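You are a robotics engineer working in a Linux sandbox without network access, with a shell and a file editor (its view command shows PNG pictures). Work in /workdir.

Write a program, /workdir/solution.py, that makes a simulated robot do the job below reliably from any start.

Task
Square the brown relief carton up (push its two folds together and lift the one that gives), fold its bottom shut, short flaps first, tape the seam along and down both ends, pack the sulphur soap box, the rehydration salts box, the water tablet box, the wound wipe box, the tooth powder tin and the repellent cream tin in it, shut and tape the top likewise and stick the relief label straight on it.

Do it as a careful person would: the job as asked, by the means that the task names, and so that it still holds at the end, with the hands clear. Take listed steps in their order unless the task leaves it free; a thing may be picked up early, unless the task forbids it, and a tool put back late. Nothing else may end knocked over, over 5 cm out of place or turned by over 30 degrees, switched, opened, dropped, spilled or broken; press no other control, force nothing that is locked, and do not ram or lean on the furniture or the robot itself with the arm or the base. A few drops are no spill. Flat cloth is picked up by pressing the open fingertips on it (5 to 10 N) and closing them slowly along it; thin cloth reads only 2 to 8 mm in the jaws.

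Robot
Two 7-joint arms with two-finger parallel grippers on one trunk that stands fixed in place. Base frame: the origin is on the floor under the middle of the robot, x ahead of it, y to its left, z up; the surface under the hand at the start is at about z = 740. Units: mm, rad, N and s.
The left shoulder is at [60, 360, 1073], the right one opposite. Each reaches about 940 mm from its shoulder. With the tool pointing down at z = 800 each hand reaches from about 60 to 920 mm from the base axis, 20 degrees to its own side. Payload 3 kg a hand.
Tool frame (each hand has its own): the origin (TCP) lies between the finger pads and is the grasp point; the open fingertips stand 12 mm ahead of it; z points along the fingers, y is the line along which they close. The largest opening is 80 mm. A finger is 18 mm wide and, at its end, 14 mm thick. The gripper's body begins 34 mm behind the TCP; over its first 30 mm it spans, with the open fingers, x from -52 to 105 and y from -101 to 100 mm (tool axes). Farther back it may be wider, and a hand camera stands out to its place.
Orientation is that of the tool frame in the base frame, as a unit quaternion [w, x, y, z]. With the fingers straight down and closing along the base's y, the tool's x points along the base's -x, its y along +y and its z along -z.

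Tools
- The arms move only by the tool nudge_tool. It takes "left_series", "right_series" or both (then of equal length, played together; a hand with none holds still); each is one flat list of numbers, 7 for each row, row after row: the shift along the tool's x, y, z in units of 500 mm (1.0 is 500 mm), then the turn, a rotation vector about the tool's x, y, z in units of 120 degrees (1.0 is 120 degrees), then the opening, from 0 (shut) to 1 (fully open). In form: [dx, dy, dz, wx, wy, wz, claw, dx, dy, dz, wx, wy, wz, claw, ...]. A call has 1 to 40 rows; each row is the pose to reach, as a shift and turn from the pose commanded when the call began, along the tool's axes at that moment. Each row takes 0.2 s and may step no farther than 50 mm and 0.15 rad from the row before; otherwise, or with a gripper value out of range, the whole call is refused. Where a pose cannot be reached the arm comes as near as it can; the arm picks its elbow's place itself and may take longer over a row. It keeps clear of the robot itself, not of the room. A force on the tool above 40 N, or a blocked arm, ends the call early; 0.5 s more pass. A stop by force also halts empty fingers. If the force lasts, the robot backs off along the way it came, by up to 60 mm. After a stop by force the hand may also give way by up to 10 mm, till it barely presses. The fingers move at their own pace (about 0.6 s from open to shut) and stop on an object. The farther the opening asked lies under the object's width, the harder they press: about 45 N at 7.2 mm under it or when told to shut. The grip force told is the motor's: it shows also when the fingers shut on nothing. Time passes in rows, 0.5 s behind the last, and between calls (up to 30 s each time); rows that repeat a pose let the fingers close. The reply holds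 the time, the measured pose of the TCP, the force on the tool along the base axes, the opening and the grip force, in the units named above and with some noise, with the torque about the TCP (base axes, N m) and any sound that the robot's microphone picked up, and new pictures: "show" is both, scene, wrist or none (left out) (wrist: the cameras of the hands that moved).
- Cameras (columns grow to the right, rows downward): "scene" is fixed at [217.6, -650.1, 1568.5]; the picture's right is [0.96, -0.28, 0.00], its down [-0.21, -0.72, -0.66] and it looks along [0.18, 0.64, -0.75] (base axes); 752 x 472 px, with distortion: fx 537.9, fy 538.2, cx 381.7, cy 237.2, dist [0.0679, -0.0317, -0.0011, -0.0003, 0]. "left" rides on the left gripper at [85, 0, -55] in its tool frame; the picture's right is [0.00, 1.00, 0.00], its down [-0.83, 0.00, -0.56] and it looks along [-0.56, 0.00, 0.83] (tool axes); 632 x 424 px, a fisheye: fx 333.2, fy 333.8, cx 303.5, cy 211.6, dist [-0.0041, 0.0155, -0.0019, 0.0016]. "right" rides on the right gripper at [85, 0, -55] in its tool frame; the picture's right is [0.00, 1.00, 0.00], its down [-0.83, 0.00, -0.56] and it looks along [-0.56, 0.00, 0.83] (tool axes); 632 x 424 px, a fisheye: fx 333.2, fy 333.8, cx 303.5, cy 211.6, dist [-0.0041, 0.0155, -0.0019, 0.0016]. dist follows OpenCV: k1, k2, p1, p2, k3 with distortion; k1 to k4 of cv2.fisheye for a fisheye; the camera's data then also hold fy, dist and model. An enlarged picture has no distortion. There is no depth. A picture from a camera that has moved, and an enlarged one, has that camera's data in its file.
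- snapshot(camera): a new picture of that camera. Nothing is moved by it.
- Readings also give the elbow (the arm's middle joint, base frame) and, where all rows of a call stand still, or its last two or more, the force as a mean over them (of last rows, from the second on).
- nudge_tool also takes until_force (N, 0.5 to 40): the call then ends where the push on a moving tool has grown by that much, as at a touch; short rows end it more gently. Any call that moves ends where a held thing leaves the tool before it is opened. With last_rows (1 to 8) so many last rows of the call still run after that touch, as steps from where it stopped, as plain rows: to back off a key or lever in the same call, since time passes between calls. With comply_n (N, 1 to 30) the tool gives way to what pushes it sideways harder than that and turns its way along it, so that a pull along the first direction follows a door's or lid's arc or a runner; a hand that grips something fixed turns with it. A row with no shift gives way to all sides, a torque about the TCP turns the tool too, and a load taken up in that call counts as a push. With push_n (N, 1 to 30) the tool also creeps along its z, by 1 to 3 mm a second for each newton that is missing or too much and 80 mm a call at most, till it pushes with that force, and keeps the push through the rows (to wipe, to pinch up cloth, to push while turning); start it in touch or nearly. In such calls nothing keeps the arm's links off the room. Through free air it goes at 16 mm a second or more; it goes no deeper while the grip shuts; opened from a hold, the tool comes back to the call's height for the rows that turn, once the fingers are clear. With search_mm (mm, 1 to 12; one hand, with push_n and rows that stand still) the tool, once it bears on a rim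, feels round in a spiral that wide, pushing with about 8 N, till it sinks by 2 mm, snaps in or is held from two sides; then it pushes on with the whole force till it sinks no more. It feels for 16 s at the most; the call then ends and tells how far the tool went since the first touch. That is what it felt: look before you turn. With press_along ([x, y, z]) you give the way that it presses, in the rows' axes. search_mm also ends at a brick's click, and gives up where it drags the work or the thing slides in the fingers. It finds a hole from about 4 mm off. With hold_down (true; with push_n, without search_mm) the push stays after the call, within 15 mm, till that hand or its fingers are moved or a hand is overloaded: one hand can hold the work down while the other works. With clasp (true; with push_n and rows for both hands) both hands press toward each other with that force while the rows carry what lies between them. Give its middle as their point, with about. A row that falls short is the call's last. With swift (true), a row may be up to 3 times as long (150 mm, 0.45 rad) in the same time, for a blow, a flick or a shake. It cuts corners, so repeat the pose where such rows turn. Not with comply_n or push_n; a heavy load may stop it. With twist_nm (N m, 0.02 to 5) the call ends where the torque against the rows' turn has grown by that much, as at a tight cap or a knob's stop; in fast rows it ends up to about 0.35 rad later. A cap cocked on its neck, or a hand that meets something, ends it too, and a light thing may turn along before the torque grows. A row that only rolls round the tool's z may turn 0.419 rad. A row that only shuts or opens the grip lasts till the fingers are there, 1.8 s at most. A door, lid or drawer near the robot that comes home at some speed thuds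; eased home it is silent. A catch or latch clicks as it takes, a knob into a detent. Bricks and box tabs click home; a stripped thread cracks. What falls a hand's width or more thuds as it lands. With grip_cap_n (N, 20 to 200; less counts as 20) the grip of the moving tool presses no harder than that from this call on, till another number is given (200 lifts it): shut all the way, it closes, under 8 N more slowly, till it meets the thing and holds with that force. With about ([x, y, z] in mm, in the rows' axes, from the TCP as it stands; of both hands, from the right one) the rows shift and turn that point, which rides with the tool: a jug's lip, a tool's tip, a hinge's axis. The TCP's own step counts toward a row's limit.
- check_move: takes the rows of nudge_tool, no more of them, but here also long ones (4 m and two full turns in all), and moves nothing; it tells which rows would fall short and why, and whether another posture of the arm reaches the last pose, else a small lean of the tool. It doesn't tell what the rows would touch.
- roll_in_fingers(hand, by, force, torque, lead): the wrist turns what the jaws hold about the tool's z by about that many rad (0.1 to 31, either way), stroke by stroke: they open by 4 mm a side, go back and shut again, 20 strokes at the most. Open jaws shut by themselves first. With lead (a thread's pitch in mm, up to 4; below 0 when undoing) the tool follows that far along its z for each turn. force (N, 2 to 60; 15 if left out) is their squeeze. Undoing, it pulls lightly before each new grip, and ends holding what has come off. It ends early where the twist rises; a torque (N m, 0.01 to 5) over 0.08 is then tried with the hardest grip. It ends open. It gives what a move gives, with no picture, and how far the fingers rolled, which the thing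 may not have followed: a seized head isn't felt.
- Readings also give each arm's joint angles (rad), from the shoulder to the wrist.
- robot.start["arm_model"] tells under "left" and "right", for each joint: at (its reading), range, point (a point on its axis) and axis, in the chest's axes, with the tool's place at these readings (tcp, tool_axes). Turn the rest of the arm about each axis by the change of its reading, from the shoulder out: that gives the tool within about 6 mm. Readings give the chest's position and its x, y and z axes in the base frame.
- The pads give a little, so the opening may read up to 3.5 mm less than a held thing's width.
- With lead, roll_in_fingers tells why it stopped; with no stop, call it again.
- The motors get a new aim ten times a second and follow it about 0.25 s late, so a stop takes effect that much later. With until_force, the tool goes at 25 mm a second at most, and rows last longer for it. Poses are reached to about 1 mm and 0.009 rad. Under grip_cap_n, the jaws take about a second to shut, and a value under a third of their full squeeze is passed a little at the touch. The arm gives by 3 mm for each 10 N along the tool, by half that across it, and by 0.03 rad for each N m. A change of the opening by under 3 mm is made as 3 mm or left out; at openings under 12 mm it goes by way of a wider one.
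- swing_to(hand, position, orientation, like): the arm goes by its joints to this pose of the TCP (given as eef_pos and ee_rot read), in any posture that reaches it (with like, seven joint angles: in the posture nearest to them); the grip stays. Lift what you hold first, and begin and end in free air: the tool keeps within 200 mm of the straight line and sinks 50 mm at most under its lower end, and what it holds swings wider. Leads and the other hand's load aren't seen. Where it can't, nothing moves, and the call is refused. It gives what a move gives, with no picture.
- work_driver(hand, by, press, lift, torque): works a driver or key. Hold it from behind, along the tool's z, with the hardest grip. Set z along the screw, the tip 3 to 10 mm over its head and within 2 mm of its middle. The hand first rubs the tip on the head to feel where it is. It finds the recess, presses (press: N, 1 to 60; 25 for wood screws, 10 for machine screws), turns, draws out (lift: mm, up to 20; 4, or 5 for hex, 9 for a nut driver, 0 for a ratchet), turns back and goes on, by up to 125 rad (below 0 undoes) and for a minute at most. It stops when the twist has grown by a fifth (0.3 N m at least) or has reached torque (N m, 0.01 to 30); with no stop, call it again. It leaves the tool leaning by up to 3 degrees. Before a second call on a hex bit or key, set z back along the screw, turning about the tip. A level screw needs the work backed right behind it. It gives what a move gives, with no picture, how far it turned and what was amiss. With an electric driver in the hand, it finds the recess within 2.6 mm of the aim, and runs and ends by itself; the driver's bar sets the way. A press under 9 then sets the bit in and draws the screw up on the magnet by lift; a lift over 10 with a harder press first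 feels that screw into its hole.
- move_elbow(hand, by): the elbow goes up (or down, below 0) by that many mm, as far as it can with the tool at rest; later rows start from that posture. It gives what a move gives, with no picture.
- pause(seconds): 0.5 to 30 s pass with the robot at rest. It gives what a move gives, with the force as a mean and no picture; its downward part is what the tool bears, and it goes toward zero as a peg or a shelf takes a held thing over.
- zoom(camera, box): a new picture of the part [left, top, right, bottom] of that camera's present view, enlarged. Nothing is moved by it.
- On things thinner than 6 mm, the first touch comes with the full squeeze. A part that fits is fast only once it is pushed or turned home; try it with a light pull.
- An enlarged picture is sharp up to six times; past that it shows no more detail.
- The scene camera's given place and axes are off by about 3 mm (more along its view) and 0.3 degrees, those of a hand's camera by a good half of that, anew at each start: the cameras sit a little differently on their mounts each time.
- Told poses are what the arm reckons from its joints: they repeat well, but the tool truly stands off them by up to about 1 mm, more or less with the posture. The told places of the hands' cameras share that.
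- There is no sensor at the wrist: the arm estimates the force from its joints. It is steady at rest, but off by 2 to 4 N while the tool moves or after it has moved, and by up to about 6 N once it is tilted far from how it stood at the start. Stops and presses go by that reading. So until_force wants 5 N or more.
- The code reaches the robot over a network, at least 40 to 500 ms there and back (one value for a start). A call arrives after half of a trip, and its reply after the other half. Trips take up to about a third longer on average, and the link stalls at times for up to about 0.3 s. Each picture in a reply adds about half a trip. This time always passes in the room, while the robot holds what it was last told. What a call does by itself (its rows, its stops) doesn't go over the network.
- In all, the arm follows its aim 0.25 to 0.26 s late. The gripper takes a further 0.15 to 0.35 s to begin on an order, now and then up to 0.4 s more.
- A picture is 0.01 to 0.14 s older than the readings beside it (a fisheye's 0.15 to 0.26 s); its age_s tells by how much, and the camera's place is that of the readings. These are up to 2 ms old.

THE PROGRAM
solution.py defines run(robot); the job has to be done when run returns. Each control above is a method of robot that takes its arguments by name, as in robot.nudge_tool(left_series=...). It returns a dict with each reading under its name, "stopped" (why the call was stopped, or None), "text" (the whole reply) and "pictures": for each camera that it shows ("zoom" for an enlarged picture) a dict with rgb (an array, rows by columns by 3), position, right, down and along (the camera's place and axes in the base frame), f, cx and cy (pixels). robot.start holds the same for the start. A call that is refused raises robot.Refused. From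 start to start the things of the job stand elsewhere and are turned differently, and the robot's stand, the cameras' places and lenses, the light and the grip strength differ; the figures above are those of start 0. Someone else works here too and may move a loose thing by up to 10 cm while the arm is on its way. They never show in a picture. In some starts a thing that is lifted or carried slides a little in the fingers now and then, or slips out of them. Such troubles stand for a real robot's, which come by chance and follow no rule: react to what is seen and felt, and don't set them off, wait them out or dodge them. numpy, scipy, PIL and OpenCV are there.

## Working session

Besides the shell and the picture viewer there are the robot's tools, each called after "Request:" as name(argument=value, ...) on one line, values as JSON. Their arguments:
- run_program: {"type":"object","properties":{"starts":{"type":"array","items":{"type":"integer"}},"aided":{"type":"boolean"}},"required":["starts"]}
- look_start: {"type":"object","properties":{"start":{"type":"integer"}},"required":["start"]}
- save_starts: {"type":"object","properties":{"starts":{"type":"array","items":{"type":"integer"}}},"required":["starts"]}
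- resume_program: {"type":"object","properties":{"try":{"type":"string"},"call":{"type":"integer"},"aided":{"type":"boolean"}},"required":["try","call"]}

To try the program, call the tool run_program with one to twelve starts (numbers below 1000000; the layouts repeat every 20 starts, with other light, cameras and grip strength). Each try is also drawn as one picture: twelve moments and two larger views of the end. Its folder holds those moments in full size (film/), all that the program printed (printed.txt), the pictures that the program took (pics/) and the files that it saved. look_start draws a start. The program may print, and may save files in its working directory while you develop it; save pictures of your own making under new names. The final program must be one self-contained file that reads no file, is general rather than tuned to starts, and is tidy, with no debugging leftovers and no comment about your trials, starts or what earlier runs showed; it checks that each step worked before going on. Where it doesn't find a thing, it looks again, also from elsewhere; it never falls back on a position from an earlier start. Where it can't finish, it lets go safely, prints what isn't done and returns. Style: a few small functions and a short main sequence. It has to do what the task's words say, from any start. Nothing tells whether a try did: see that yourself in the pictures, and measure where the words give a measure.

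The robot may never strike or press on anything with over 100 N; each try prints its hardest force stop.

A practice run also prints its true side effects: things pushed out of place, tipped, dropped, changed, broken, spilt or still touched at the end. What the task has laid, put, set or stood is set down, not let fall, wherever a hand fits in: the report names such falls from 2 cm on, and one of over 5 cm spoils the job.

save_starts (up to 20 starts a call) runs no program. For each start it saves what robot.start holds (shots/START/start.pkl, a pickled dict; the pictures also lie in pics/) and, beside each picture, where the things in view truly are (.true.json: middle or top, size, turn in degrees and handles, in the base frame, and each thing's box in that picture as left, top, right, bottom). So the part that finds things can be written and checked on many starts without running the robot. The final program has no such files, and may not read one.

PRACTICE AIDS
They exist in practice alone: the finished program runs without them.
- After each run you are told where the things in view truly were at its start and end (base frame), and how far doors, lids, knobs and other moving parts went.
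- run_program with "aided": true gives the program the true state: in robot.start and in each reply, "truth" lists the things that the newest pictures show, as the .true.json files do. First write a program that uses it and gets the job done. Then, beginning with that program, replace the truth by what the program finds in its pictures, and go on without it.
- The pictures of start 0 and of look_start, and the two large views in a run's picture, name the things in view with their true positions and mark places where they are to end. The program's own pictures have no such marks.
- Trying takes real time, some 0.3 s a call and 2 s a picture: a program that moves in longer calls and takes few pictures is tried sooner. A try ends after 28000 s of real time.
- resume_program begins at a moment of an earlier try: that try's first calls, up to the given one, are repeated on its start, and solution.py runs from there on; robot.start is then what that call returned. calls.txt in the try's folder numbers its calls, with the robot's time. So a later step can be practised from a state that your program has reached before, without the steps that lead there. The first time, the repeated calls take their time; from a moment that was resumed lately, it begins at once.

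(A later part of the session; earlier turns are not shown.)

```bash
cd /workdir && cat p/a_core.py p/b_cam.py
```

```text
from collections import namedtuple
from contextlib import suppress
from functools import partial
from itertools import product

import cv2
import numpy as np
from scipy.optimize import minimize
from scipy.spatial.transform import Rotation

X, Y, Z = np.eye(3)
SIDE = {"left": 1, "right": -1}
HANDS = SIDE.items()
SHOULDER = {"left": (60, 360), "right": (60, -360)}
TABLE = 740.0
TIP = 12.0                      # fingertips ahead of the grasp point
CARRY = 270.0                   # a height that clears everything on the bench
STILL = (None, None, None)      # a way point that changes nothing


class Trouble(Exception):
    """A step did not work."""


class Slipped(Trouble):
    """A held thing left the fingers."""


def check(worked, complaint):
    if not worked:
        raise Trouble(complaint)


# ---------------------------------------------------------------- geometry

def vec(*v):
    return np.array(v, float)


def floats(values):
    return [float(v) for v in values]


def sin(deg):
    return np.sin(np.radians(deg))


def cos(deg):
    return np.cos(np.radians(deg))


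def unit(v):
    return np.asarray(v, float) / np.linalg.norm(v)


def wrap(deg, period=360):
    return (deg + period / 2) % period - period / 2


def rot(axis, deg):
    return Rotation.from_rotvec(axis * np.radians(deg)).as_matrix()


def rotvec(R):
    return Rotation.from_matrix(R).as_rotvec()


def down(yaw):
    """Fingers down; at yaw 0 they close along y and the camera is on the robot's side."""
    return rot(Z, yaw) @ np.diag([-1.0, 1.0, -1.0])


def reach(hand, p):
    return np.linalg.norm(p[:2] - SHOULDER[hand])


def lifted(pose, by):
    return pose[0] + by * Z, pose[1], pose[2]


def azimuth(hand, p):
    x, y = p[:2] - SHOULDER[hand]
    return np.degrees(np.arctan2(y, x))


def twist(hand, pose):
    """How far from mid-range the wrist of a hand pointing down is turned."""
    yaw = np.degrees(np.arctan2(-pose[1][0, 1], pose[1][1, 1]))
    return wrap(yaw - azimuth(hand, pose[0]) + 45 * SIDE[hand])


def elbow_up(hand, pose):
    """Roughly the joint angles of an arm that has its hand pointing down and its elbow on top."""
    return np.radians([-SIDE[hand] * azimuth(hand, pose[0]), 10, 0, 120, 0, 60, SIDE[hand] * twist(hand, pose) - 45])


class Place:
    """A frame on the table: calling it turns local coordinates into base ones."""

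    def __init__(self, x, y, yaw, z=0, pitch=0, roll=0):
        self.o, self.yaw, self.z, self.pitch, self.roll = vec(x, y, TABLE + z), yaw, z, pitch, roll
        self.R = Rotation.from_euler("ZYX", (yaw, pitch, roll), degrees=True).as_matrix()

    def __call__(self, *v):
        return self.o + self.R @ vec(*v)

    def points(self, local):
        return self.o + np.array(local) @ self.R.T

    def local(self, p):
        return (p - self.o) @ self.R

    def moved(self, dx=0, dy=0, turn=0):
        return Place(*self(dx, dy, 0)[:2], self.yaw + turn, self.z)

    def tips(self, at, R, opening=None):
        """Hand pose with the fingertips' middle at a local point, turned by a local R."""
        R = self.R @ R
        return self(*at) - TIP * R[:, 2], R, opening


# ---------------------------------------------------------------- motion

class Arms:
    """Moves the hands through absolute poses (position, rotation, opening in mm)."""

    def __init__(self, robot):
        self.robot, self.now = robot, robot.start
        self.aim = {h: (*self.pose(h), 80.0) for h, _ in HANDS}
        self.squint = {h: np.zeros(3) for h, _ in HANDS}
        self.gain = {h: np.ones(3) for h, _ in HANDS}
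        self.held = {}

    def pose(self, hand):
        w, x, y, z = self.now[hand + "_ee_rot"]
        return vec(*self.now[hand + "_eef_pos"]), Rotation.from_quat([x, y, z, w]).as_matrix()

    def force(self, hand):
        return vec(*self.now[hand + "_force"])

    def width(self, hand):
        return self.now[hand + "_grip_width"]

    def heard(self, sound):
        return any(line.startswith("heard") and sound in line for line in self.now["text"].splitlines())

    def sync(self, *hands):
        for h in hands or self.aim:
            self.aim[h] = (*self.pose(h), self.aim[h][2])

    def rows(self, ways, step):
        """Cuts way points into rows, equally many for each hand; None keeps a value."""
        last = {h: self.aim[h] for h in ways}
        rows = []
        for i in range(max(map(len, ways.values()))):
            goal = {h: tuple(a if v is None else v for a, v in zip(last[h], w[min(i, len(w) - 1)]))
                    for h, w in ways.items()}
            turn = {h: rotvec(last[h][1].T @ goal[h][1]) for h in ways}
            n = max(1, *(int(np.ceil(max(np.linalg.norm(goal[h][0] - last[h][0]) / step,
                                         np.linalg.norm(turn[h]) / 0.12) - 1e-6)) for h in ways))
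            for t in np.arange(1, n + 1) / n:
                rows.append({h: (last[h][0] + t * (goal[h][0] - last[h][0]),
                                 last[h][1] @ Rotation.from_rotvec(t * turn[h]).as_matrix(),
                                 goal[h][2]) for h in ways})
            last = goal
        return rows

    def series(self, hand, rows):
        p0, R0, _ = self.aim[hand]
        return [float(v) for p, R, opening in (row[hand] for row in rows)
                for v in (*R0.T @ (p - p0) / 500, *rotvec(R0.T @ R) / np.radians(120), opening / 80)]

    def go(self, step=40, show="none", slack=14, **kw):
        """go(left=way, right=way, ...); returns True if until_force ended the move."""
        ways = {h: kw.pop(h) for h, _ in HANDS if h in kw}
        rows = self.rows({h: w if isinstance(w, list) else [w] for h, w in ways.items()}, step)
        while rows:
            n = 1
            while n < min(40, len(rows)) and all(
                    np.linalg.norm(rotvec(self.aim[h][1].T @ rows[n][h][1])) < 2 for h in ways):
                n += 1
            part, rows, start = rows[:n], rows[n:], dict(self.aim)
            self.now = self.robot.nudge_tool(show="none" if rows else show, **kw,
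                                             **{h + "_series": self.series(h, part) for h in ways})
            self.aim.update(part[-1])
            if self.now["stopped"]:
                self.sync()
            elif "push_n" in kw:
                self.follow_creep(ways, kw, start)
            if self.touched():
                return True
            short = max(max(np.linalg.norm(self.pose(h)[0] - self.aim[h][0]),
                            90 * np.linalg.norm(rotvec(self.pose(h)[1].T @ self.aim[h][1]))) for h in ways)
            if short > 14:
                self.sync(*ways)
            check(short <= slack, "a pose was out of reach")
        return False

    def touched(self):
        """Whether the last move ended at an awaited touch; anything else that ended it is trouble."""
        stopped = self.now["stopped"] or ""
        for h, width in self.held.items():
            if self.width(h) < width - 10 or "left the tool" in stopped:
                del self.held[h]
                raise Slipped(f"something slipped out of the {h} hand")
        check(not stopped or "as much as was asked" in stopped, stopped)
        return bool(stopped)

    def both(self, poses, **kw):
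        """Follows a list of {hand: pose}."""
        return self.go(**{h: [p[h] for p in poses] for h in poses[0]}, **kw)

    def follow_creep(self, hands, kw, start):
        for h in hands:
            p, R, opening = self.aim[h]
            along = start[h][1] @ kw["press_along"]
            give = kw["push_n"] * (0.15 + 0.15 * (along @ R[:, 2]) ** 2)
            self.aim[h] = p + along * ((self.pose(h)[0] - p) @ along + give), R, opening

    def shifted(self, hand, by, opening=None):
        return self.aim[hand][0] + by, None, opening

    def raised(self, hand, height):
        return self.shifted(hand, Z * max(0, TABLE + height - self.aim[hand][0][2]))

    def grip(self, hand, newton=200):
        self.go(**{hand: [(None, None, 0)] * 4}, grip_cap_n=newton)
        self.held[hand] = self.width(hand)
        return self.held[hand]

    def open(self, hand, opening):
        self.held.pop(hand, None)
        self.go(**{hand: [(None, None, opening)] * 4})

    def press(self, hand, way, along, newton, **kw):
        """Follows the way while pressing along a base direction."""
        self.go(**{hand: way}, push_n=newton, press_along=floats(self.aim[hand][1].T @ along), **kw)

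    def swing(self, hand, pose, like=None):
        """Goes to a pose in a posture like the one given, or in a straight line if there is no such way."""
        x, y, z, w = Rotation.from_matrix(pose[1]).as_quat()
        try:
            self.now = self.robot.swing_to(hand=hand, position=floats(pose[0]), orientation=floats((w, x, y, z)),
                                           like=floats(like or elbow_up(hand, pose)))
        except self.robot.Refused:
            self.go(**{hand: pose}, slack=80)
        self.sync(hand)
        self.touched()

    def travel(self, hand, pose):
        """Takes the hand over everything on the bench to a pose."""
        above = vec(*pose[0][:2], max(pose[0][2], TABLE + CARRY))
        above[:2] -= unit(above[:2] - SHOULDER[hand]) * max(0, reach(hand, above) - 750)
        self.go(**{hand: self.raised(hand, CARRY)}, slack=80)
        self.swing(hand, (above, *pose[1:]))
        self.go(**{hand: pose}, slack=80)

    def look(self, *hands):
        """Comes to rest and gives those hands' pictures."""
        self.go(show="wrist", **{h: STILL for h in hands})
        self.sync(*hands)
        return [self.picture(h) for h in hands]

    def look_from(self, **ways):
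        self.go(slack=80, **ways)
        return self.look(*ways)

    def picture(self, hand):
        pic = self.now["pictures"][hand]
        axes = np.array([pic["right"], pic["down"], pic["along"]])
        return dict(pic, axes=Rotation.from_rotvec(self.squint[hand]).as_matrix().T @ axes, opening=self.width(hand),
                    rgb=cv2.GaussianBlur(np.float32(pic["rgb"] * self.gain[hand]), (0, 0), 0.7))

    def wait(self, seconds):
        self.now = self.robot.pause(seconds=seconds)


# ---------------------------------------------------------------- cameras

BENCH = vec(60, 74, 82)
# hue, its tolerance, the least saturation and the least value
COLOURS = {"bench": (199, 15, 0.1, 30), "card": (31, 12, 0.3, 18), "red": (1, 12, 0.25, 30),
           "yellow": (50, 9, 0.3, 30), "orange": (23, 7, 0.4, 55), "blue": (226, 12, 0.28, 30),
           "green": (115, 40, 0.2, 30), "purple": (278, 35, 0.2, 30), "roll": (27, 12, 0.62, 20)}
Fit = namedtuple("Fit", "place rest match area")


def camera_pose(target, yaw, tilt, distance):
    """Hand pose whose camera has the target clear of the fingers; tilt 0 looks straight down."""
    R = rot(Z, yaw) @ rot(Y, 24 - tilt) @ down(0)
    return target - R @ (vec(85, 0, -55) + distance * vec(-sin(24), 0, cos(24))), R, 80


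def project(pic, points):
    """Pixels of base points in a hand camera's picture."""
    c = (points - pic["position"]) @ pic["axes"].T
    r = np.hypot(c[..., :1], c[..., 1:2]) + 1e-9
    t = np.arctan2(r, c[..., 2:])
    xy = c[..., :2] / r * t * np.polyval([*pic["dist"][::-1], 1], t * t)
    return xy * [pic["f"], pic["fy"]] + [pic["cx"], pic["cy"]]


def sample(pic, points):
    """Hue, saturation and value that a picture shows at an array of base points."""
    u, v = np.float32(project(pic, points)).transpose(2, 0, 1)
    return cv2.split(cv2.cvtColor(cv2.remap(pic["rgb"], u, v, cv2.INTER_LINEAR), cv2.COLOR_RGB2HSV))


class View:
    """The part of a picture around a point, cast on a plane that is level or faces the camera."""

    def __init__(self, pic, centre, half, n=320, level=False):
        self.eye, self.centre, self.n, self.scale = pic["position"], centre, n, n / 2 / half
        self.normal = Z if level else unit(centre - self.eye)
        ex = unit(np.cross(Y, self.normal))
        self.axes = np.array([ex, np.cross(self.normal, ex)])
        self.points = centre + (np.mgrid[:n, :n].T - n / 2) / self.scale @ self.axes
        self.hue, self.sat, self.val = sample(pic, self.points)
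        u, v = project(pic, self.points).transpose(2, 0, 1)
        past_fingers = (v < pic["cy"] + 68) | (abs(u - pic["cx"]) < 1.3 * pic["opening"])
        self.seen = (self.val > 0) & past_fingers & (v < pic["cy"] + 170)

    def has(self, colour):
        if colour == "white":
            return self.seen & (self.sat < 0.22) & (self.val > 105)
        hue, within, sat, val = COLOURS[colour]
        return self.seen & (abs(wrap(self.hue - hue)) < within) & (self.sat > sat) & (self.val > val)

    def score(self, colour, glossy=False):
        """Positive where the colour is, negative where it surely is not."""
        own = self.has(colour) | glossy & self.seen & (self.val > 150) & ~self.has("card")
        return cv2.GaussianBlur(np.float32(np.select([own, self.has("bench"), self.seen], [1, -1, -0.25])), (0, 0), 1)

    def cover(self, solids):
        """The outline of convex solids, each given by its corners, as a mask."""
        mask = np.zeros((self.n, self.n), np.uint8)
        for corners in solids:
            ray = corners - self.eye
            hit = self.eye + ray * ((self.centre - self.eye) @ self.normal / (ray @ self.normal))[:, None]
            pixels = (hit - self.centre) @ self.axes.T * self.scale + self.n / 2
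            cv2.fillConvexPoly(mask, cv2.convexHull(np.int32(np.clip(pixels, -9e3, 9e3) * 16)), 1, shift=4)
        return mask


def colour_gain(pic, target):
    """What takes a camera's colour cast out, judged by the blue bench."""
    view = View(pic, target + 100 * X, 100, level=True)
    rgb = cv2.cvtColor(cv2.merge([view.hue, view.sat, view.val]), cv2.COLOR_HSV2RGB)
    return BENCH / np.median(rgb[view.seen & (abs(view.hue - 200) < 30) & (view.sat > 0.1) & (view.val > 35)], axis=0)


def calibrate(arms, targets, height=490):
    """Turns each camera half round on the spot; how the picture shifts tells how it is off its told aim."""
    def turned(yaws):
        return {h: [camera_pose(targets[h], -s * yaw, 0, height) for yaw in yaws] for h, s in HANDS}

    def tint(pic, target, half):
        view = View(pic, target, half, 2 * half, level=True)
        return cv2.GaussianBlur(view.sat * np.minimum(view.val, 80) * cos(view.hue - 20), (0, 0), 1.5)

    for (h, _), pic in zip(HANDS, arms.look_from(**turned((0, 60, 120, 180)))):
        arms.gain[h] = colour_gain(pic, targets[h])
    backward = [arms.picture(h) for h, _ in HANDS]
    for (h, _), first, second in zip(HANDS, arms.look_from(**turned((120, 60, 0))), backward):
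        match = cv2.matchTemplate(tint(second, targets[h], 180), tint(first, targets[h], 150), cv2.TM_CCOEFF_NORMED)
        _, best, _, at = cv2.minMaxLoc(match)
        short('  cal',h,round(best,3),vec(*at)-30,arms.gain[h].round(2))
        if best > 0.8:
            arms.squint[h] = first["axes"] @ np.cross(-Z, (vec(*at, 30) - 30) / 2 / height)
    return [arms.picture(h) for h, _ in HANDS]


def block(place, x, y, z):
    return place.points([(a, b, c) for a in x for b in y for c in z])


def disc(place, radius, z):
    return place.points([(radius * cos(t), radius * sin(t), c) for t in range(0, 360, 20) for c in z])


def plan(pics, z=0):
    """Views of the whole work area at a height above the bench, 4 mm to a pixel."""
    return [View(pic, vec(550, -250, TABLE + z), 800, 400, level=True) for pic in pics]


def spread(mask, size):
    return cv2.blur(np.float32(mask), (size // 4, size // 4))


def seek(pics, z, heat, allowed):
    """The allowed x, y at a height where heat(view) is greatest."""
    views = plan(pics, z)
    points = views[0].points
    total = sum(heat(view) for view in views) * allowed(points)
    return points.reshape(-1, 3)[total.argmax(), :2]


def descend(loss, guesses, steps):
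    v = np.array(min(guesses, key=loss), float)
    for size in (1, 0.5, 0.2):
        options = {"initial_simplex": np.vstack([v, v + size * np.diag(steps)]), "xatol": 0.2, "fatol": 5}
        v = minimize(loss, v, method="Nelder-Mead", options=options).x
    return v


def fit(pics, colour, shape, guesses, steps, glossy=False):
    """Moves shape(place, *rest) till its outline suits the pictures best; the match runs from 0 to 1."""
    def masks(v):
        solids = shape(Place(*v[:3]), *v[3:])
        return [view.cover(solids) for view in views]

    def loss(v):
        return -sum(cv2.sumElems(score * mask)[0] for score, mask in zip(scores, masks(v)))

    corners = np.vstack([c for g in guesses for c in shape(Place(*g[:3]), *g[3:])])
    middle = (corners.min(0) + corners.max(0)) / 2
    views = [View(pic, middle, 1.2 * np.linalg.norm(corners - middle, axis=1).max() + 30) for pic in pics]
    scores = [view.score(colour, glossy) for view in views]
    v = descend(loss, guesses, steps)
    inside = np.concatenate([score[mask > 0] for score, mask in zip(scores, masks(v))])
    DBG.append((views, scores, shape(Place(*v[:3]), *v[3:])))
    match = (inside > 0).sum() / (1 + max((inside != 0).sum(), inside.size / 3))
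    return Fit(Place(*v[:3]), v[3:], match, inside.sum() / views[0].scale ** 2)
DBG = []
```

Request:
run_program(starts=[3,5,6,7,8,10,11,12], aided=true)

```text
start 3: the program ran to its end; ended at 935 s after 375 calls; force stops 0; side effects: none; picture: runs/112_start3/film.png
truly, at the start (base frame, mm): brown relief carton middle [403.0, -85.0, 742.0], turned -90.0 degrees; sulphur soap box middle [290.0, 134.0, 754.0], turned 53.0 degrees; brown relief carton inside top [363.0, -85.0, 838.0], turned -90.0 degrees; rehydration salts box middle [424.0, 316.0, 756.0], turned 82.0 degrees; water tablet box middle [286.0, 251.0, 752.0], turned -121.0 degrees; wound wipe box middle [397.0, 193.0, 755.0], turned 33.0 degrees; tooth powder tin middle [543.0, 265.0, 757.0], turned -21.0 degrees; repellent cream tin middle [629.0, 251.0, 754.0], turned -128.0 degrees; relief label middle [516.0, 116.0, 815.0], turned -90.0 degrees; carton leaflet middle [757.0, -180.0, 873.0], turned -90.0 degrees; brown relief carton left top flap middle [493.0, -70.0, 749.0], turned to 0.0 degrees (shut 90.0, open 0.0); brown relief carton front top flap middle [497.0, -85.0, 742.0], turned to 0.0 degrees (shut 90.0, open 0.0); brown relief carton back top flap middle [497.0, -275.0, 752.0], turned to 0.0 degrees (shut 90.0, open 0.0); label feeder middle [544.0, 116.0, 777.0], turned -90.0 degrees; brown relief carton left wall middle [403.0, -70.0, 749.0], turned to 2.0 degrees (shut 90.0, open 0.0); brown relief carton back wall middle [403.0, -275.0, 752.0], turned to 178.0 degrees (shut 90.0, open 0.0)
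truly, at the end (base frame, mm): brown relief carton middle [522.0, -133.0, 787.0], turned -23.0 degrees; relief label middle [504.0, -180.0, 835.0], turned -114.0 degrees; brown relief carton left top flap middle [423.0, -197.0, 829.0], turned to 89.9 degrees (shut 90.0, open 0.0); brown relief carton back top flap middle [461.0, -266.0, 833.0], turned to 90.0 degrees (shut 90.0, open 0.0); brown relief carton front top flap middle [503.0, -178.0, 833.0], turned to 90.2 degrees (shut 90.0, open 0.0); brown relief carton right top flap middle [541.0, -246.0, 829.0], turned to 89.9 degrees (shut 90.0, open 0.0)
truly, parts that move: brown relief carton left top flap turns from 90 (shut) to 0 (open) degrees: 0 at the start, 0 to 101.8 on the way, 89.9 at the end; brown relief carton front top flap turns from 90 (shut) to 0 (open) degrees: 0 at the start, -99.5 to 90.6 on the way, 90.2 at the end; brown relief carton back top flap turns from 90 (shut) to 0 (open) degrees: 0 at the start, -98.7 to 90.2 on the way, 90 at the end; brown relief carton left wall turns from 90 (shut) to 0 (open) degrees: 2 at the start, 2 to 135 on the way, 91 at the end; brown relief carton back wall turns from 90 (shut) to 0 (open) degrees: 178 at the start, 45 to 178 on the way, 89 at the end; brown relief carton back bottom flap turns from 90 (shut) to 0 (open) degrees: 0 at the start, 0 to 90.3 on the way, 90 at the end; brown relief carton right wall turns from 90 (shut) to 0 (open) degrees: 2 at the start, 2 to 91.4 on the way, 91 at the end; brown relief carton right top flap turns from 90 (shut) to 0 (open) degrees: -0 at the start, -0 to 100.3 on the way, 89.9 at the end

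start 5: the program ran to its end; ended at 1276 s after 526 calls; force stops 0; side effects: none; picture: runs/112_start5/film.png
truly, at the start (base frame, mm): brown relief carton middle [608.0, -55.0, 742.0], turned -125.0 degrees; sulphur soap box middle [442.0, 136.0, 754.0], turned -124.0 degrees; brown relief carton inside top [575.0, -32.0, 838.0], turned -125.0 degrees; rehydration salts box middle [575.0, 217.0, 756.0], turned 3.0 degrees; water tablet box middle [455.0, 317.0, 752.0], turned -93.0 degrees; wound wipe box middle [585.0, 325.0, 755.0], turned 127.0 degrees; tooth powder tin middle [568.0, 133.0, 757.0], turned -81.0 degrees; repellent cream tin middle [714.0, 349.0, 754.0], turned 38.0 degrees; relief label middle [682.0, 171.0, 815.0], turned -87.0 degrees; brown relief carton left bottom flap middle [542.0, 9.0, 749.0], turned to 0.0 degrees (shut 90.0, open 0.0); brown relief carton front bottom flap middle [530.0, -2.0, 742.0], turned to 0.0 degrees (shut 90.0, open 0.0); brown relief carton back bottom flap middle [423.0, -158.0, 752.0], turned to 0.0 degrees (shut 90.0, open 0.0); brown relief carton right bottom flap middle [417.0, -172.0, 745.0], turned to -0.0 degrees (shut 90.0, open 0.0); brown relief carton left wall middle [616.0, -42.0, 749.0], turned to 2.0 degrees (shut 90.0, open 0.0); brown relief carton back wall middle [500.0, -211.0, 752.0], turned to 178.0 degrees (shut 90.0, open 0.0); brown relief carton right wall middle [491.0, -224.0, 745.0], turned to 2.0 degrees (shut 90.0, open 0.0)
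truly, at the end (base frame, mm): brown relief carton middle [569.0, -45.0, 787.0], turned -24.0 degrees; relief label middle [550.0, -93.0, 835.0], turned -114.0 degrees; brown relief carton back top flap middle [511.0, -179.0, 833.0], turned to 90.0 degrees (shut 90.0, open 0.0); brown relief carton left top flap middle [472.0, -109.0, 829.0], turned to 89.9 degrees (shut 90.0, open 0.0); brown relief carton front top flap middle [550.0, -90.0, 833.0], turned to 90.2 degrees (shut 90.0, open 0.0); brown relief carton right top flap middle [589.0, -160.0, 829.0], turned to 89.9 degrees (shut 90.0, open 0.0)
truly, parts that move: brown relief carton left bottom flap turns from 90 (shut) to 0 (open) degrees: 0 at the start, 0 to 146.9 on the way, 89.8 at the end; brown relief carton front bottom flap turns from 90 (shut) to 0 (open) degrees: 0 at the start, -0.1 to 90.3 on the way, 90 at the end; brown relief carton back bottom flap turns from 90 (shut) to 0 (open) degrees: 0 at the start, 0 to 90.3 on the way, 90 at the end; brown relief carton right bottom flap turns from 90 (shut) to 0 (open) degrees: -0 at the start, -0 to 146.1 on the way, 89.8 at the end; brown relief carton left wall turns from 90 (shut) to 0 (open) degrees: 2 at the start, 2 to 135 on the way, 89.8 at the end; brown relief carton back wall turns from 90 (shut) to 0 (open) degrees: 178 at the start, 45 to 178 on the way, 90.2 at the end; brown relief carton right wall turns from 90 (shut) to 0 (open) degrees: 2 at the start, 2 to 135 on the way, 89.8 at the end; brown relief carton right top flap turns from 90 (shut) to 0 (open) degrees: -0 at the start, -0 to 101.4 on the way, 89.9 at the end
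Trying again: the tape does not lie as it should

start 6: the program ran to its end; ended at 1135 s after 475 calls; force stops 0; side effects: none; picture: runs/112_start6/film.png
truly, at the start (base frame, mm): brown relief carton middle [471.0, -220.0, 742.0], turned -70.0 degrees; sulphur soap box middle [389.0, 59.0, 754.0], turned 168.0 degrees; brown relief carton inside top [434.0, -234.0, 838.0], turned -70.0 degrees; rehydration salts box middle [509.0, 73.0, 756.0], turned 154.0 degrees; water tablet box middle [388.0, 179.0, 752.0], turned -61.0 degrees; wound wipe box middle [517.0, -34.0, 755.0], turned 74.0 degrees; tooth powder tin middle [718.0, 177.0, 757.0], turned 107.0 degrees; repellent cream tin middle [639.0, 122.0, 754.0], turned -61.0 degrees; relief label middle [639.0, 7.0, 815.0], turned -103.0 degrees; label feeder middle [666.0, 1.0, 777.0], turned -103.0 degrees; brown relief carton left wall middle [466.0, -206.0, 749.0], turned to 2.0 degrees (shut 90.0, open 0.0); brown relief carton left top flap middle [551.0, -176.0, 749.0], turned to 0.0 degrees (shut 90.0, open 0.0); brown relief carton front top flap middle [559.0, -189.0, 742.0], turned to 0.0 degrees (shut 90.0, open 0.0); brown relief carton left bottom flap middle [381.0, -237.0, 749.0], turned to 0.0 degrees (shut 90.0, open 0.0); brown relief carton front bottom flap middle [383.0, -252.0, 742.0], turned to 0.0 degrees (shut 90.0, open 0.0); brown relief carton back wall middle [535.0, -399.0, 752.0], turned to 178.0 degrees (shut 90.0, open 0.0)
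truly, at the end (base frame, mm): brown relief carton middle [492.0, -182.0, 787.0], turned -23.0 degrees; relief label middle [475.0, -230.0, 835.0], turned -113.0 degrees; brown relief carton back top flap middle [433.0, -315.0, 833.0], turned to 89.9 degrees (shut 90.0, open 0.0); brown relief carton left top flap middle [394.0, -248.0, 829.0], turned to 89.9 degrees (shut 90.0, open 0.0); brown relief carton front top flap middle [474.0, -227.0, 833.0], turned to 90.2 degrees (shut 90.0, open 0.0); brown relief carton right top flap middle [513.0, -295.0, 829.0], turned to 89.9 degrees (shut 90.0, open 0.0)
truly, parts that move: brown relief carton left wall turns from 90 (shut) to 0 (open) degrees: 2 at the start, 2 to 135 on the way, 91 at the end; brown relief carton left top flap turns from 90 (shut) to 0 (open) degrees: 0 at the start, 0 to 104 on the way, 89.9 at the end; brown relief carton front top flap turns from 90 (shut) to 0 (open) degrees: 0 at the start, -99.5 to 90.6 on the way, 90.2 at the end; brown relief carton left bottom flap turns from 90 (shut) to 0 (open) degrees: 0 at the start, 0 to 148.2 on the way, 89.8 at the end; brown relief carton front bottom flap turns from 90 (shut) to 0 (open) degrees: 0 at the start, 0 to 90.3 on the way, 90 at the end; brown relief carton back wall turns from 90 (shut) to 0 (open) degrees: 178 at the start, 45 to 178 on the way, 89 at the end; brown relief carton back bottom flap turns from 90 (shut) to 0 (open) degrees: 0 at the start, 0 to 90.2 on the way, 90 at the end; brown relief carton back top flap turns from 90 (shut) to 0 (open) degrees: 0 at the start, -99.2 to 90.2 on the way, 89.9 at the end
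Trying again: a pose was out of reach

start 7: the program ran to its end; ended at 1019 s after 386 calls; force stops 0; side effects: none; picture: runs/112_start7/film.png
truly, at the start (base frame, mm): brown relief carton middle [403.0, -85.0, 742.0], turned -90.0 degrees; sulphur soap box middle [428.0, 329.0, 754.0], turned 153.0 degrees; brown relief carton inside top [363.0, -85.0, 838.0], turned -90.0 degrees; rehydration salts box middle [383.0, 220.0, 756.0], turned -88.0 degrees; water tablet box middle [270.0, 140.0, 752.0], turned -107.0 degrees; wound wipe box middle [401.0, 85.0, 755.0], turned -57.0 degrees; tooth powder tin middle [337.0, 305.0, 757.0], turned 45.0 degrees; repellent cream tin middle [646.0, 223.0, 754.0], turned 97.0 degrees; relief label middle [516.0, 116.0, 815.0], turned -90.0 degrees; label feeder middle [544.0, 116.0, 777.0], turned -90.0 degrees; carton leaflet middle [757.0, -180.0, 873.0], turned -90.0 degrees; brown relief carton left top flap middle [493.0, -70.0, 749.0], turned to 0.0 degrees (shut 90.0, open 0.0); brown relief carton front top flap middle [497.0, -85.0, 742.0], turned to 0.0 degrees (shut 90.0, open 0.0); brown relief carton back top flap middle [497.0, -275.0, 752.0], turned to 0.0 degrees (shut 90.0, open 0.0); brown relief carton right top flap middle [493.0, -290.0, 745.0], turned to -0.0 degrees (shut 90.0, open 0.0); brown relief carton left wall middle [403.0, -70.0, 749.0], turned to 2.0 degrees (shut 90.0, open 0.0)
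truly, at the end (base frame, mm): brown relief carton middle [528.0, -138.0, 787.0], turned -23.0 degrees; relief label middle [520.0, -189.0, 835.0], turned -113.0 degrees; brown relief carton left top flap middle [430.0, -203.0, 829.0], turned to 89.9 degrees (shut 90.0, open 0.0); brown relief carton back top flap middle [468.0, -271.0, 833.0], turned to 89.9 degrees (shut 90.0, open 0.0); brown relief carton front top flap middle [509.0, -182.0, 833.0], turned to 90.2 degrees (shut 90.0, open 0.0); brown relief carton right top flap middle [548.0, -250.0, 829.0], turned to 89.9 degrees (shut 90.0, open 0.0)
truly, parts that move: brown relief carton left top flap turns from 90 (shut) to 0 (open) degrees: 0 at the start, 0 to 103.9 on the way, 89.9 at the end; brown relief carton front top flap turns from 90 (shut) to 0 (open) degrees: 0 at the start, -100.2 to 90.7 on the way, 90.2 at the end; brown relief carton back top flap turns from 90 (shut) to 0 (open) degrees: 0 at the start, -98.9 to 90.3 on the way, 89.9 at the end; brown relief carton right top flap turns from 90 (shut) to 0 (open) degrees: -0 at the start, -0 to 104.2 on the way, 89.9 at the end; brown relief carton left wall turns from 90 (shut) to 0 (open) degrees: 2 at the start, 2 to 135 on the way, 91.1 at the end; brown relief carton back wall turns from 90 (shut) to 0 (open) degrees: 178 at the start, 45 to 178 on the way, 88.9 at the end; brown relief carton right wall turns from 90 (shut) to 0 (open) degrees: 2 at the start, 2 to 135 on the way, 91.1 at the end; brown relief carton back bottom flap turns from 90 (shut) to 0 (open) degrees: 0 at the start, 0 to 90.3 on the way, 90 at the end

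start 8: the program ran to its end; ended at 1140 s after 441 calls; force stops 1, the hardest at 54 N; side effects: none; picture: runs/112_start8/film.png
truly, at the start (base frame, mm): brown relief carton middle [403.0, -235.0, 742.0], turned -90.0 degrees; sulphur soap box middle [279.0, -74.0, 754.0], turned 87.0 degrees; brown relief carton inside top [363.0, -235.0, 838.0], turned -90.0 degrees; rehydration salts box middle [400.0, 62.0, 756.0], turned -102.0 degrees; water tablet box middle [271.0, 114.0, 752.0], turned 140.0 degrees; wound wipe box middle [604.0, 161.0, 755.0], turned -171.0 degrees; tooth powder tin middle [418.0, 173.0, 757.0], turned -168.0 degrees; repellent cream tin middle [504.0, 170.0, 754.0], turned 111.0 degrees; relief label middle [516.0, -34.0, 815.0], turned -90.0 degrees; carton leaflet middle [757.0, -330.0, 873.0], turned -90.0 degrees; label feeder middle [544.0, -34.0, 777.0], turned -90.0 degrees; brown relief carton back top flap middle [497.0, -425.0, 752.0], turned to 0.0 degrees (shut 90.0, open 0.0); brown relief carton left top flap middle [493.0, -220.0, 749.0], turned to 0.0 degrees (shut 90.0, open 0.0); brown relief carton right top flap middle [493.0, -440.0, 745.0], turned to -0.0 degrees (shut 90.0, open 0.0); brown relief carton front top flap middle [497.0, -235.0, 742.0], turned to 0.0 degrees (shut 90.0, open 0.0); brown relief carton back wall middle [403.0, -425.0, 752.0], turned to 178.0 degrees (shut 90.0, open 0.0)
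truly, at the end (base frame, mm): brown relief carton middle [494.0, -209.0, 787.0], turned -24.0 degrees; relief label middle [475.0, -257.0, 835.0], turned -115.0 degrees; brown relief carton back top flap middle [434.0, -341.0, 833.0], turned to 90.0 degrees (shut 90.0, open 0.0); brown relief carton left top flap middle [396.0, -271.0, 829.0], turned to 89.9 degrees (shut 90.0, open 0.0); brown relief carton front top flap middle [474.0, -253.0, 833.0], turned to 90.2 degrees (shut 90.0, open 0.0); brown relief carton right top flap middle [512.0, -323.0, 829.0], turned to 89.9 degrees (shut 90.0, open 0.0)
truly, parts that move: brown relief carton back top flap turns from 90 (shut) to 0 (open) degrees: 0 at the start, -98.4 to 90.2 on the way, 90 at the end; brown relief carton left top flap turns from 90 (shut) to 0 (open) degrees: 0 at the start, 0 to 100.8 on the way, 89.9 at the end; brown relief carton right top flap turns from 90 (shut) to 0 (open) degrees: -0 at the start, -0 to 101.3 on the way, 89.9 at the end; brown relief carton front top flap turns from 90 (shut) to 0 (open) degrees: 0 at the start, -99.2 to 90.8 on the way, 90.2 at the end; brown relief carton back wall turns from 90 (shut) to 0 (open) degrees: 178 at the start, 45 to 178 on the way, 89.9 at the end; brown relief carton right wall turns from 90 (shut) to 0 (open) degrees: 2 at the start, 2 to 135 on the way, 90.1 at the end; brown relief carton back bottom flap turns from 90 (shut) to 0 (open) degrees: 0 at the start, 0 to 90.3 on the way, 90 at the end; brown relief carton right bottom flap turns from 90 (shut) to 0 (open) degrees: -0 at the start, -0 to 145.9 on the way, 89.8 at the end
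Trying again: a pose was out of reach
Trying again: stopped in row 9 (right hand): the force on the tool passed its limit at 54 N (the readings are from after the stop); the commanded pose is now the measured one

start 10: the program ran to its end; ended at 966 s after 398 calls; force stops 0; side effects: none; picture: runs/112_start10/film.png
truly, at the start (base frame, mm): brown relief carton middle [463.0, -234.0, 742.0], turned -61.0 degrees; sulphur soap box middle [334.0, -41.0, 754.0], turned 179.0 degrees; brown relief carton inside top [428.0, -253.0, 838.0], turned -61.0 degrees; rehydration salts box middle [566.0, 240.0, 756.0], turned 114.0 degrees; water tablet box middle [351.0, 184.0, 752.0], turned 132.0 degrees; wound wipe box middle [458.0, 172.0, 755.0], turned -92.0 degrees; tooth powder tin middle [400.0, 43.0, 757.0], turned -89.0 degrees; repellent cream tin middle [672.0, 155.0, 754.0], turned 103.0 degrees; relief label middle [586.0, 12.0, 815.0], turned -82.0 degrees; label feeder middle [613.0, 16.0, 777.0], turned -82.0 degrees; brown relief carton back top flap middle [637.0, -354.0, 752.0], turned to 0.0 degrees (shut 90.0, open 0.0); brown relief carton back wall middle [555.0, -399.0, 752.0], turned to 178.0 degrees (shut 90.0, open 0.0); brown relief carton left top flap middle [534.0, -177.0, 749.0], turned to 0.0 degrees (shut 90.0, open 0.0); brown relief carton front top flap middle [545.0, -188.0, 742.0], turned to 0.0 degrees (shut 90.0, open 0.0); brown relief carton left wall middle [455.0, -220.0, 749.0], turned to 2.0 degrees (shut 90.0, open 0.0); brown relief carton back bottom flap middle [473.0, -445.0, 752.0], turned to 0.0 degrees (shut 90.0, open 0.0)
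truly, at the end (base frame, mm): brown relief carton middle [528.0, -147.0, 787.0], turned -23.0 degrees; relief label middle [511.0, -195.0, 835.0], turned -112.0 degrees; brown relief carton back top flap middle [470.0, -281.0, 833.0], turned to 90.0 degrees (shut 90.0, open 0.0); brown relief carton left top flap middle [431.0, -212.0, 829.0], turned to 89.9 degrees (shut 90.0, open 0.0); brown relief carton front top flap middle [509.0, -192.0, 833.0], turned to 90.2 degrees (shut 90.0, open 0.0); brown relief carton right top flap middle [549.0, -260.0, 829.0], turned to 89.9 degrees (shut 90.0, open 0.0)
truly, parts that move: brown relief carton back top flap turns from 90 (shut) to 0 (open) degrees: 0 at the start, -99.1 to 90.2 on the way, 90 at the end; brown relief carton back wall turns from 90 (shut) to 0 (open) degrees: 178 at the start, 45.2 to 178 on the way, 89.6 at the end; brown relief carton left top flap turns from 90 (shut) to 0 (open) degrees: 0 at the start, 0 to 102.4 on the way, 89.9 at the end; brown relief carton front top flap turns from 90 (shut) to 0 (open) degrees: 0 at the start, -99.7 to 90.7 on the way, 90.2 at the end; brown relief carton left wall turns from 90 (shut) to 0 (open) degrees: 2 at the start, 2 to 134.8 on the way, 90.4 at the end; brown relief carton back bottom flap turns from 90 (shut) to 0 (open) degrees: 0 at the start, 0 to 90.3 on the way, 90 at the end; brown relief carton right bottom flap turns from 90 (shut) to 0 (open) degrees: -0 at the start, -0 to 145.8 on the way, 89.8 at the end; brown relief carton left bottom flap turns from 90 (shut) to 0 (open) degrees: 0 at the start, 0 to 146.4 on the way, 89.8 at the end

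start 11: the program ran to its end; ended at 1032 s after 389 calls; force stops 0; side effects: none; picture: runs/112_start11/film.png
truly, at the start (base frame, mm): brown relief carton middle [376.0, -173.0, 742.0], turned -92.0 degrees; sulphur soap box middle [291.0, 48.0, 754.0], turned -173.0 degrees; brown relief carton inside top [336.0, -172.0, 838.0], turned -92.0 degrees; rehydration salts box middle [373.0, 207.0, 756.0], turned 99.0 degrees; water tablet box middle [249.0, 248.0, 752.0], turned 87.0 degrees; wound wipe box middle [373.0, 17.0, 755.0], turned 89.0 degrees; tooth powder tin middle [618.0, 247.0, 757.0], turned 124.0 degrees; repellent cream tin middle [496.0, 250.0, 754.0], turned 163.0 degrees; relief label middle [516.0, 66.0, 815.0], turned -90.0 degrees; brown relief carton left top flap middle [466.0, -160.0, 749.0], turned to 0.0 degrees (shut 90.0, open 0.0); brown relief carton front top flap middle [470.0, -176.0, 742.0], turned to 0.0 degrees (shut 90.0, open 0.0); brown relief carton left wall middle [376.0, -158.0, 749.0], turned to 2.0 degrees (shut 90.0, open 0.0); label feeder middle [544.0, 66.0, 777.0], turned -90.0 degrees; carton leaflet middle [757.0, -230.0, 873.0], turned -90.0 degrees; brown relief carton left bottom flap middle [286.0, -155.0, 749.0], turned to 0.0 degrees (shut 90.0, open 0.0); brown relief carton front bottom flap middle [282.0, -170.0, 742.0], turned to 0.0 degrees (shut 90.0, open 0.0)
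truly, at the end (base frame, mm): brown relief carton middle [514.0, -178.0, 787.0], turned -24.0 degrees; relief label middle [503.0, -228.0, 835.0], turned -115.0 degrees; brown relief carton back top flap middle [454.0, -311.0, 833.0], turned to 89.9 degrees (shut 90.0, open 0.0); brown relief carton left top flap middle [416.0, -242.0, 829.0], turned to 89.9 degrees (shut 90.0, open 0.0); brown relief carton front top flap middle [495.0, -222.0, 833.0], turned to 90.1 degrees (shut 90.0, open 0.0); brown relief carton right top flap middle [533.0, -292.0, 829.0], turned to 89.9 degrees (shut 90.0, open 0.0)
truly, parts that move: brown relief carton left top flap turns from 90 (shut) to 0 (open) degrees: 0 at the start, 0 to 103.8 on the way, 89.9 at the end; brown relief carton front top flap turns from 90 (shut) to 0 (open) degrees: 0 at the start, -99 to 90.7 on the way, 90.1 at the end; brown relief carton left wall turns from 90 (shut) to 0 (open) degrees: 2 at the start, 2 to 135 on the way, 90.6 at the end; brown relief carton left bottom flap turns from 90 (shut) to 0 (open) degrees: 0 at the start, 0 to 146.5 on the way, 89.8 at the end; brown relief carton front bottom flap turns from 90 (shut) to 0 (open) degrees: 0 at the start, 0 to 90.3 on the way, 90 at the end; brown relief carton back wall turns from 90 (shut) to 0 (open) degrees: 178 at the start, 45 to 178 on the way, 89.4 at the end; brown relief carton back top flap turns from 90 (shut) to 0 (open) degrees: 0 at the start, -99.1 to 90.3 on the way, 89.9 at the end; brown relief carton back bottom flap turns from 90 (shut) to 0 (open) degrees: 0 at the start, 0 to 90.3 on the way, 90 at the end

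start 12: the program ran to its end; ended at 956 s after 379 calls; force stops 0; side effects: none; picture: runs/112_start12/film.png
truly, at the start (base frame, mm): brown relief carton middle [436.0, -162.0, 742.0], turned -105.0 degrees; sulphur soap box middle [505.0, 200.0, 754.0], turned 8.0 degrees; brown relief carton inside top [398.0, -152.0, 838.0], turned -105.0 degrees; rehydration salts box middle [337.0, 177.0, 756.0], turned -81.0 degrees; water tablet box middle [254.0, 208.0, 752.0], turned 110.0 degrees; wound wipe box middle [309.0, 56.0, 755.0], turned -45.0 degrees; tooth powder tin middle [648.0, 189.0, 757.0], turned -63.0 degrees; repellent cream tin middle [421.0, 210.0, 754.0], turned -178.0 degrees; relief label middle [508.0, 59.0, 815.0], turned -88.0 degrees; carton leaflet middle [772.0, -321.0, 873.0], turned -101.0 degrees; brown relief carton left top flap middle [527.0, -170.0, 749.0], turned to 0.0 degrees (shut 90.0, open 0.0); brown relief carton front top flap middle [527.0, -186.0, 742.0], turned to 0.0 degrees (shut 90.0, open 0.0); label feeder middle [536.0, 60.0, 777.0], turned -88.0 degrees; brown relief carton back top flap middle [478.0, -369.0, 752.0], turned to 0.0 degrees (shut 90.0, open 0.0); brown relief carton left wall middle [440.0, -147.0, 749.0], turned to 2.0 degrees (shut 90.0, open 0.0); brown relief carton right top flap middle [471.0, -383.0, 745.0], turned to -0.0 degrees (shut 90.0, open 0.0)
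truly, at the end (base frame, mm): brown relief carton middle [493.0, -159.0, 787.0], turned -23.0 degrees; relief label middle [477.0, -208.0, 835.0], turned -114.0 degrees; brown relief carton left top flap middle [395.0, -223.0, 829.0], turned to 89.9 degrees (shut 90.0, open 0.0); brown relief carton back top flap middle [434.0, -292.0, 833.0], turned to 89.9 degrees (shut 90.0, open 0.0); brown relief carton front top flap middle [474.0, -203.0, 833.0], turned to 90.1 degrees (shut 90.0, open 0.0); brown relief carton right top flap middle [513.0, -273.0, 829.0], turned to 89.9 degrees (shut 90.0, open 0.0)
truly, parts that move: brown relief carton left top flap turns from 90 (shut) to 0 (open) degrees: 0 at the start, 0 to 100.7 on the way, 89.9 at the end; brown relief carton front top flap turns from 90 (shut) to 0 (open) degrees: 0 at the start, -99.7 to 90.8 on the way, 90.1 at the end; brown relief carton back top flap turns from 90 (shut) to 0 (open) degrees: 0 at the start, -98.5 to 90.3 on the way, 89.9 at the end; brown relief carton left wall turns from 90 (shut) to 0 (open) degrees: 2 at the start, 2 to 134.9 on the way, 90.2 at the end; brown relief carton right top flap turns from 90 (shut) to 0 (open) degrees: -0 at the start, -0 to 101.8 on the way, 89.9 at the end; brown relief carton back wall turns from 90 (shut) to 0 (open) degrees: 178 at the start, 45.1 to 178 on the way, 89.8 at the end; brown relief carton right wall turns from 90 (shut) to 0 (open) degrees: 2 at the start, 2 to 134.9 on the way, 90.2 at the end; brown relief carton back bottom flap turns from 90 (shut) to 0 (open) degrees: 0 at the start, 0 to 90.3 on the way, 90 at the end
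```

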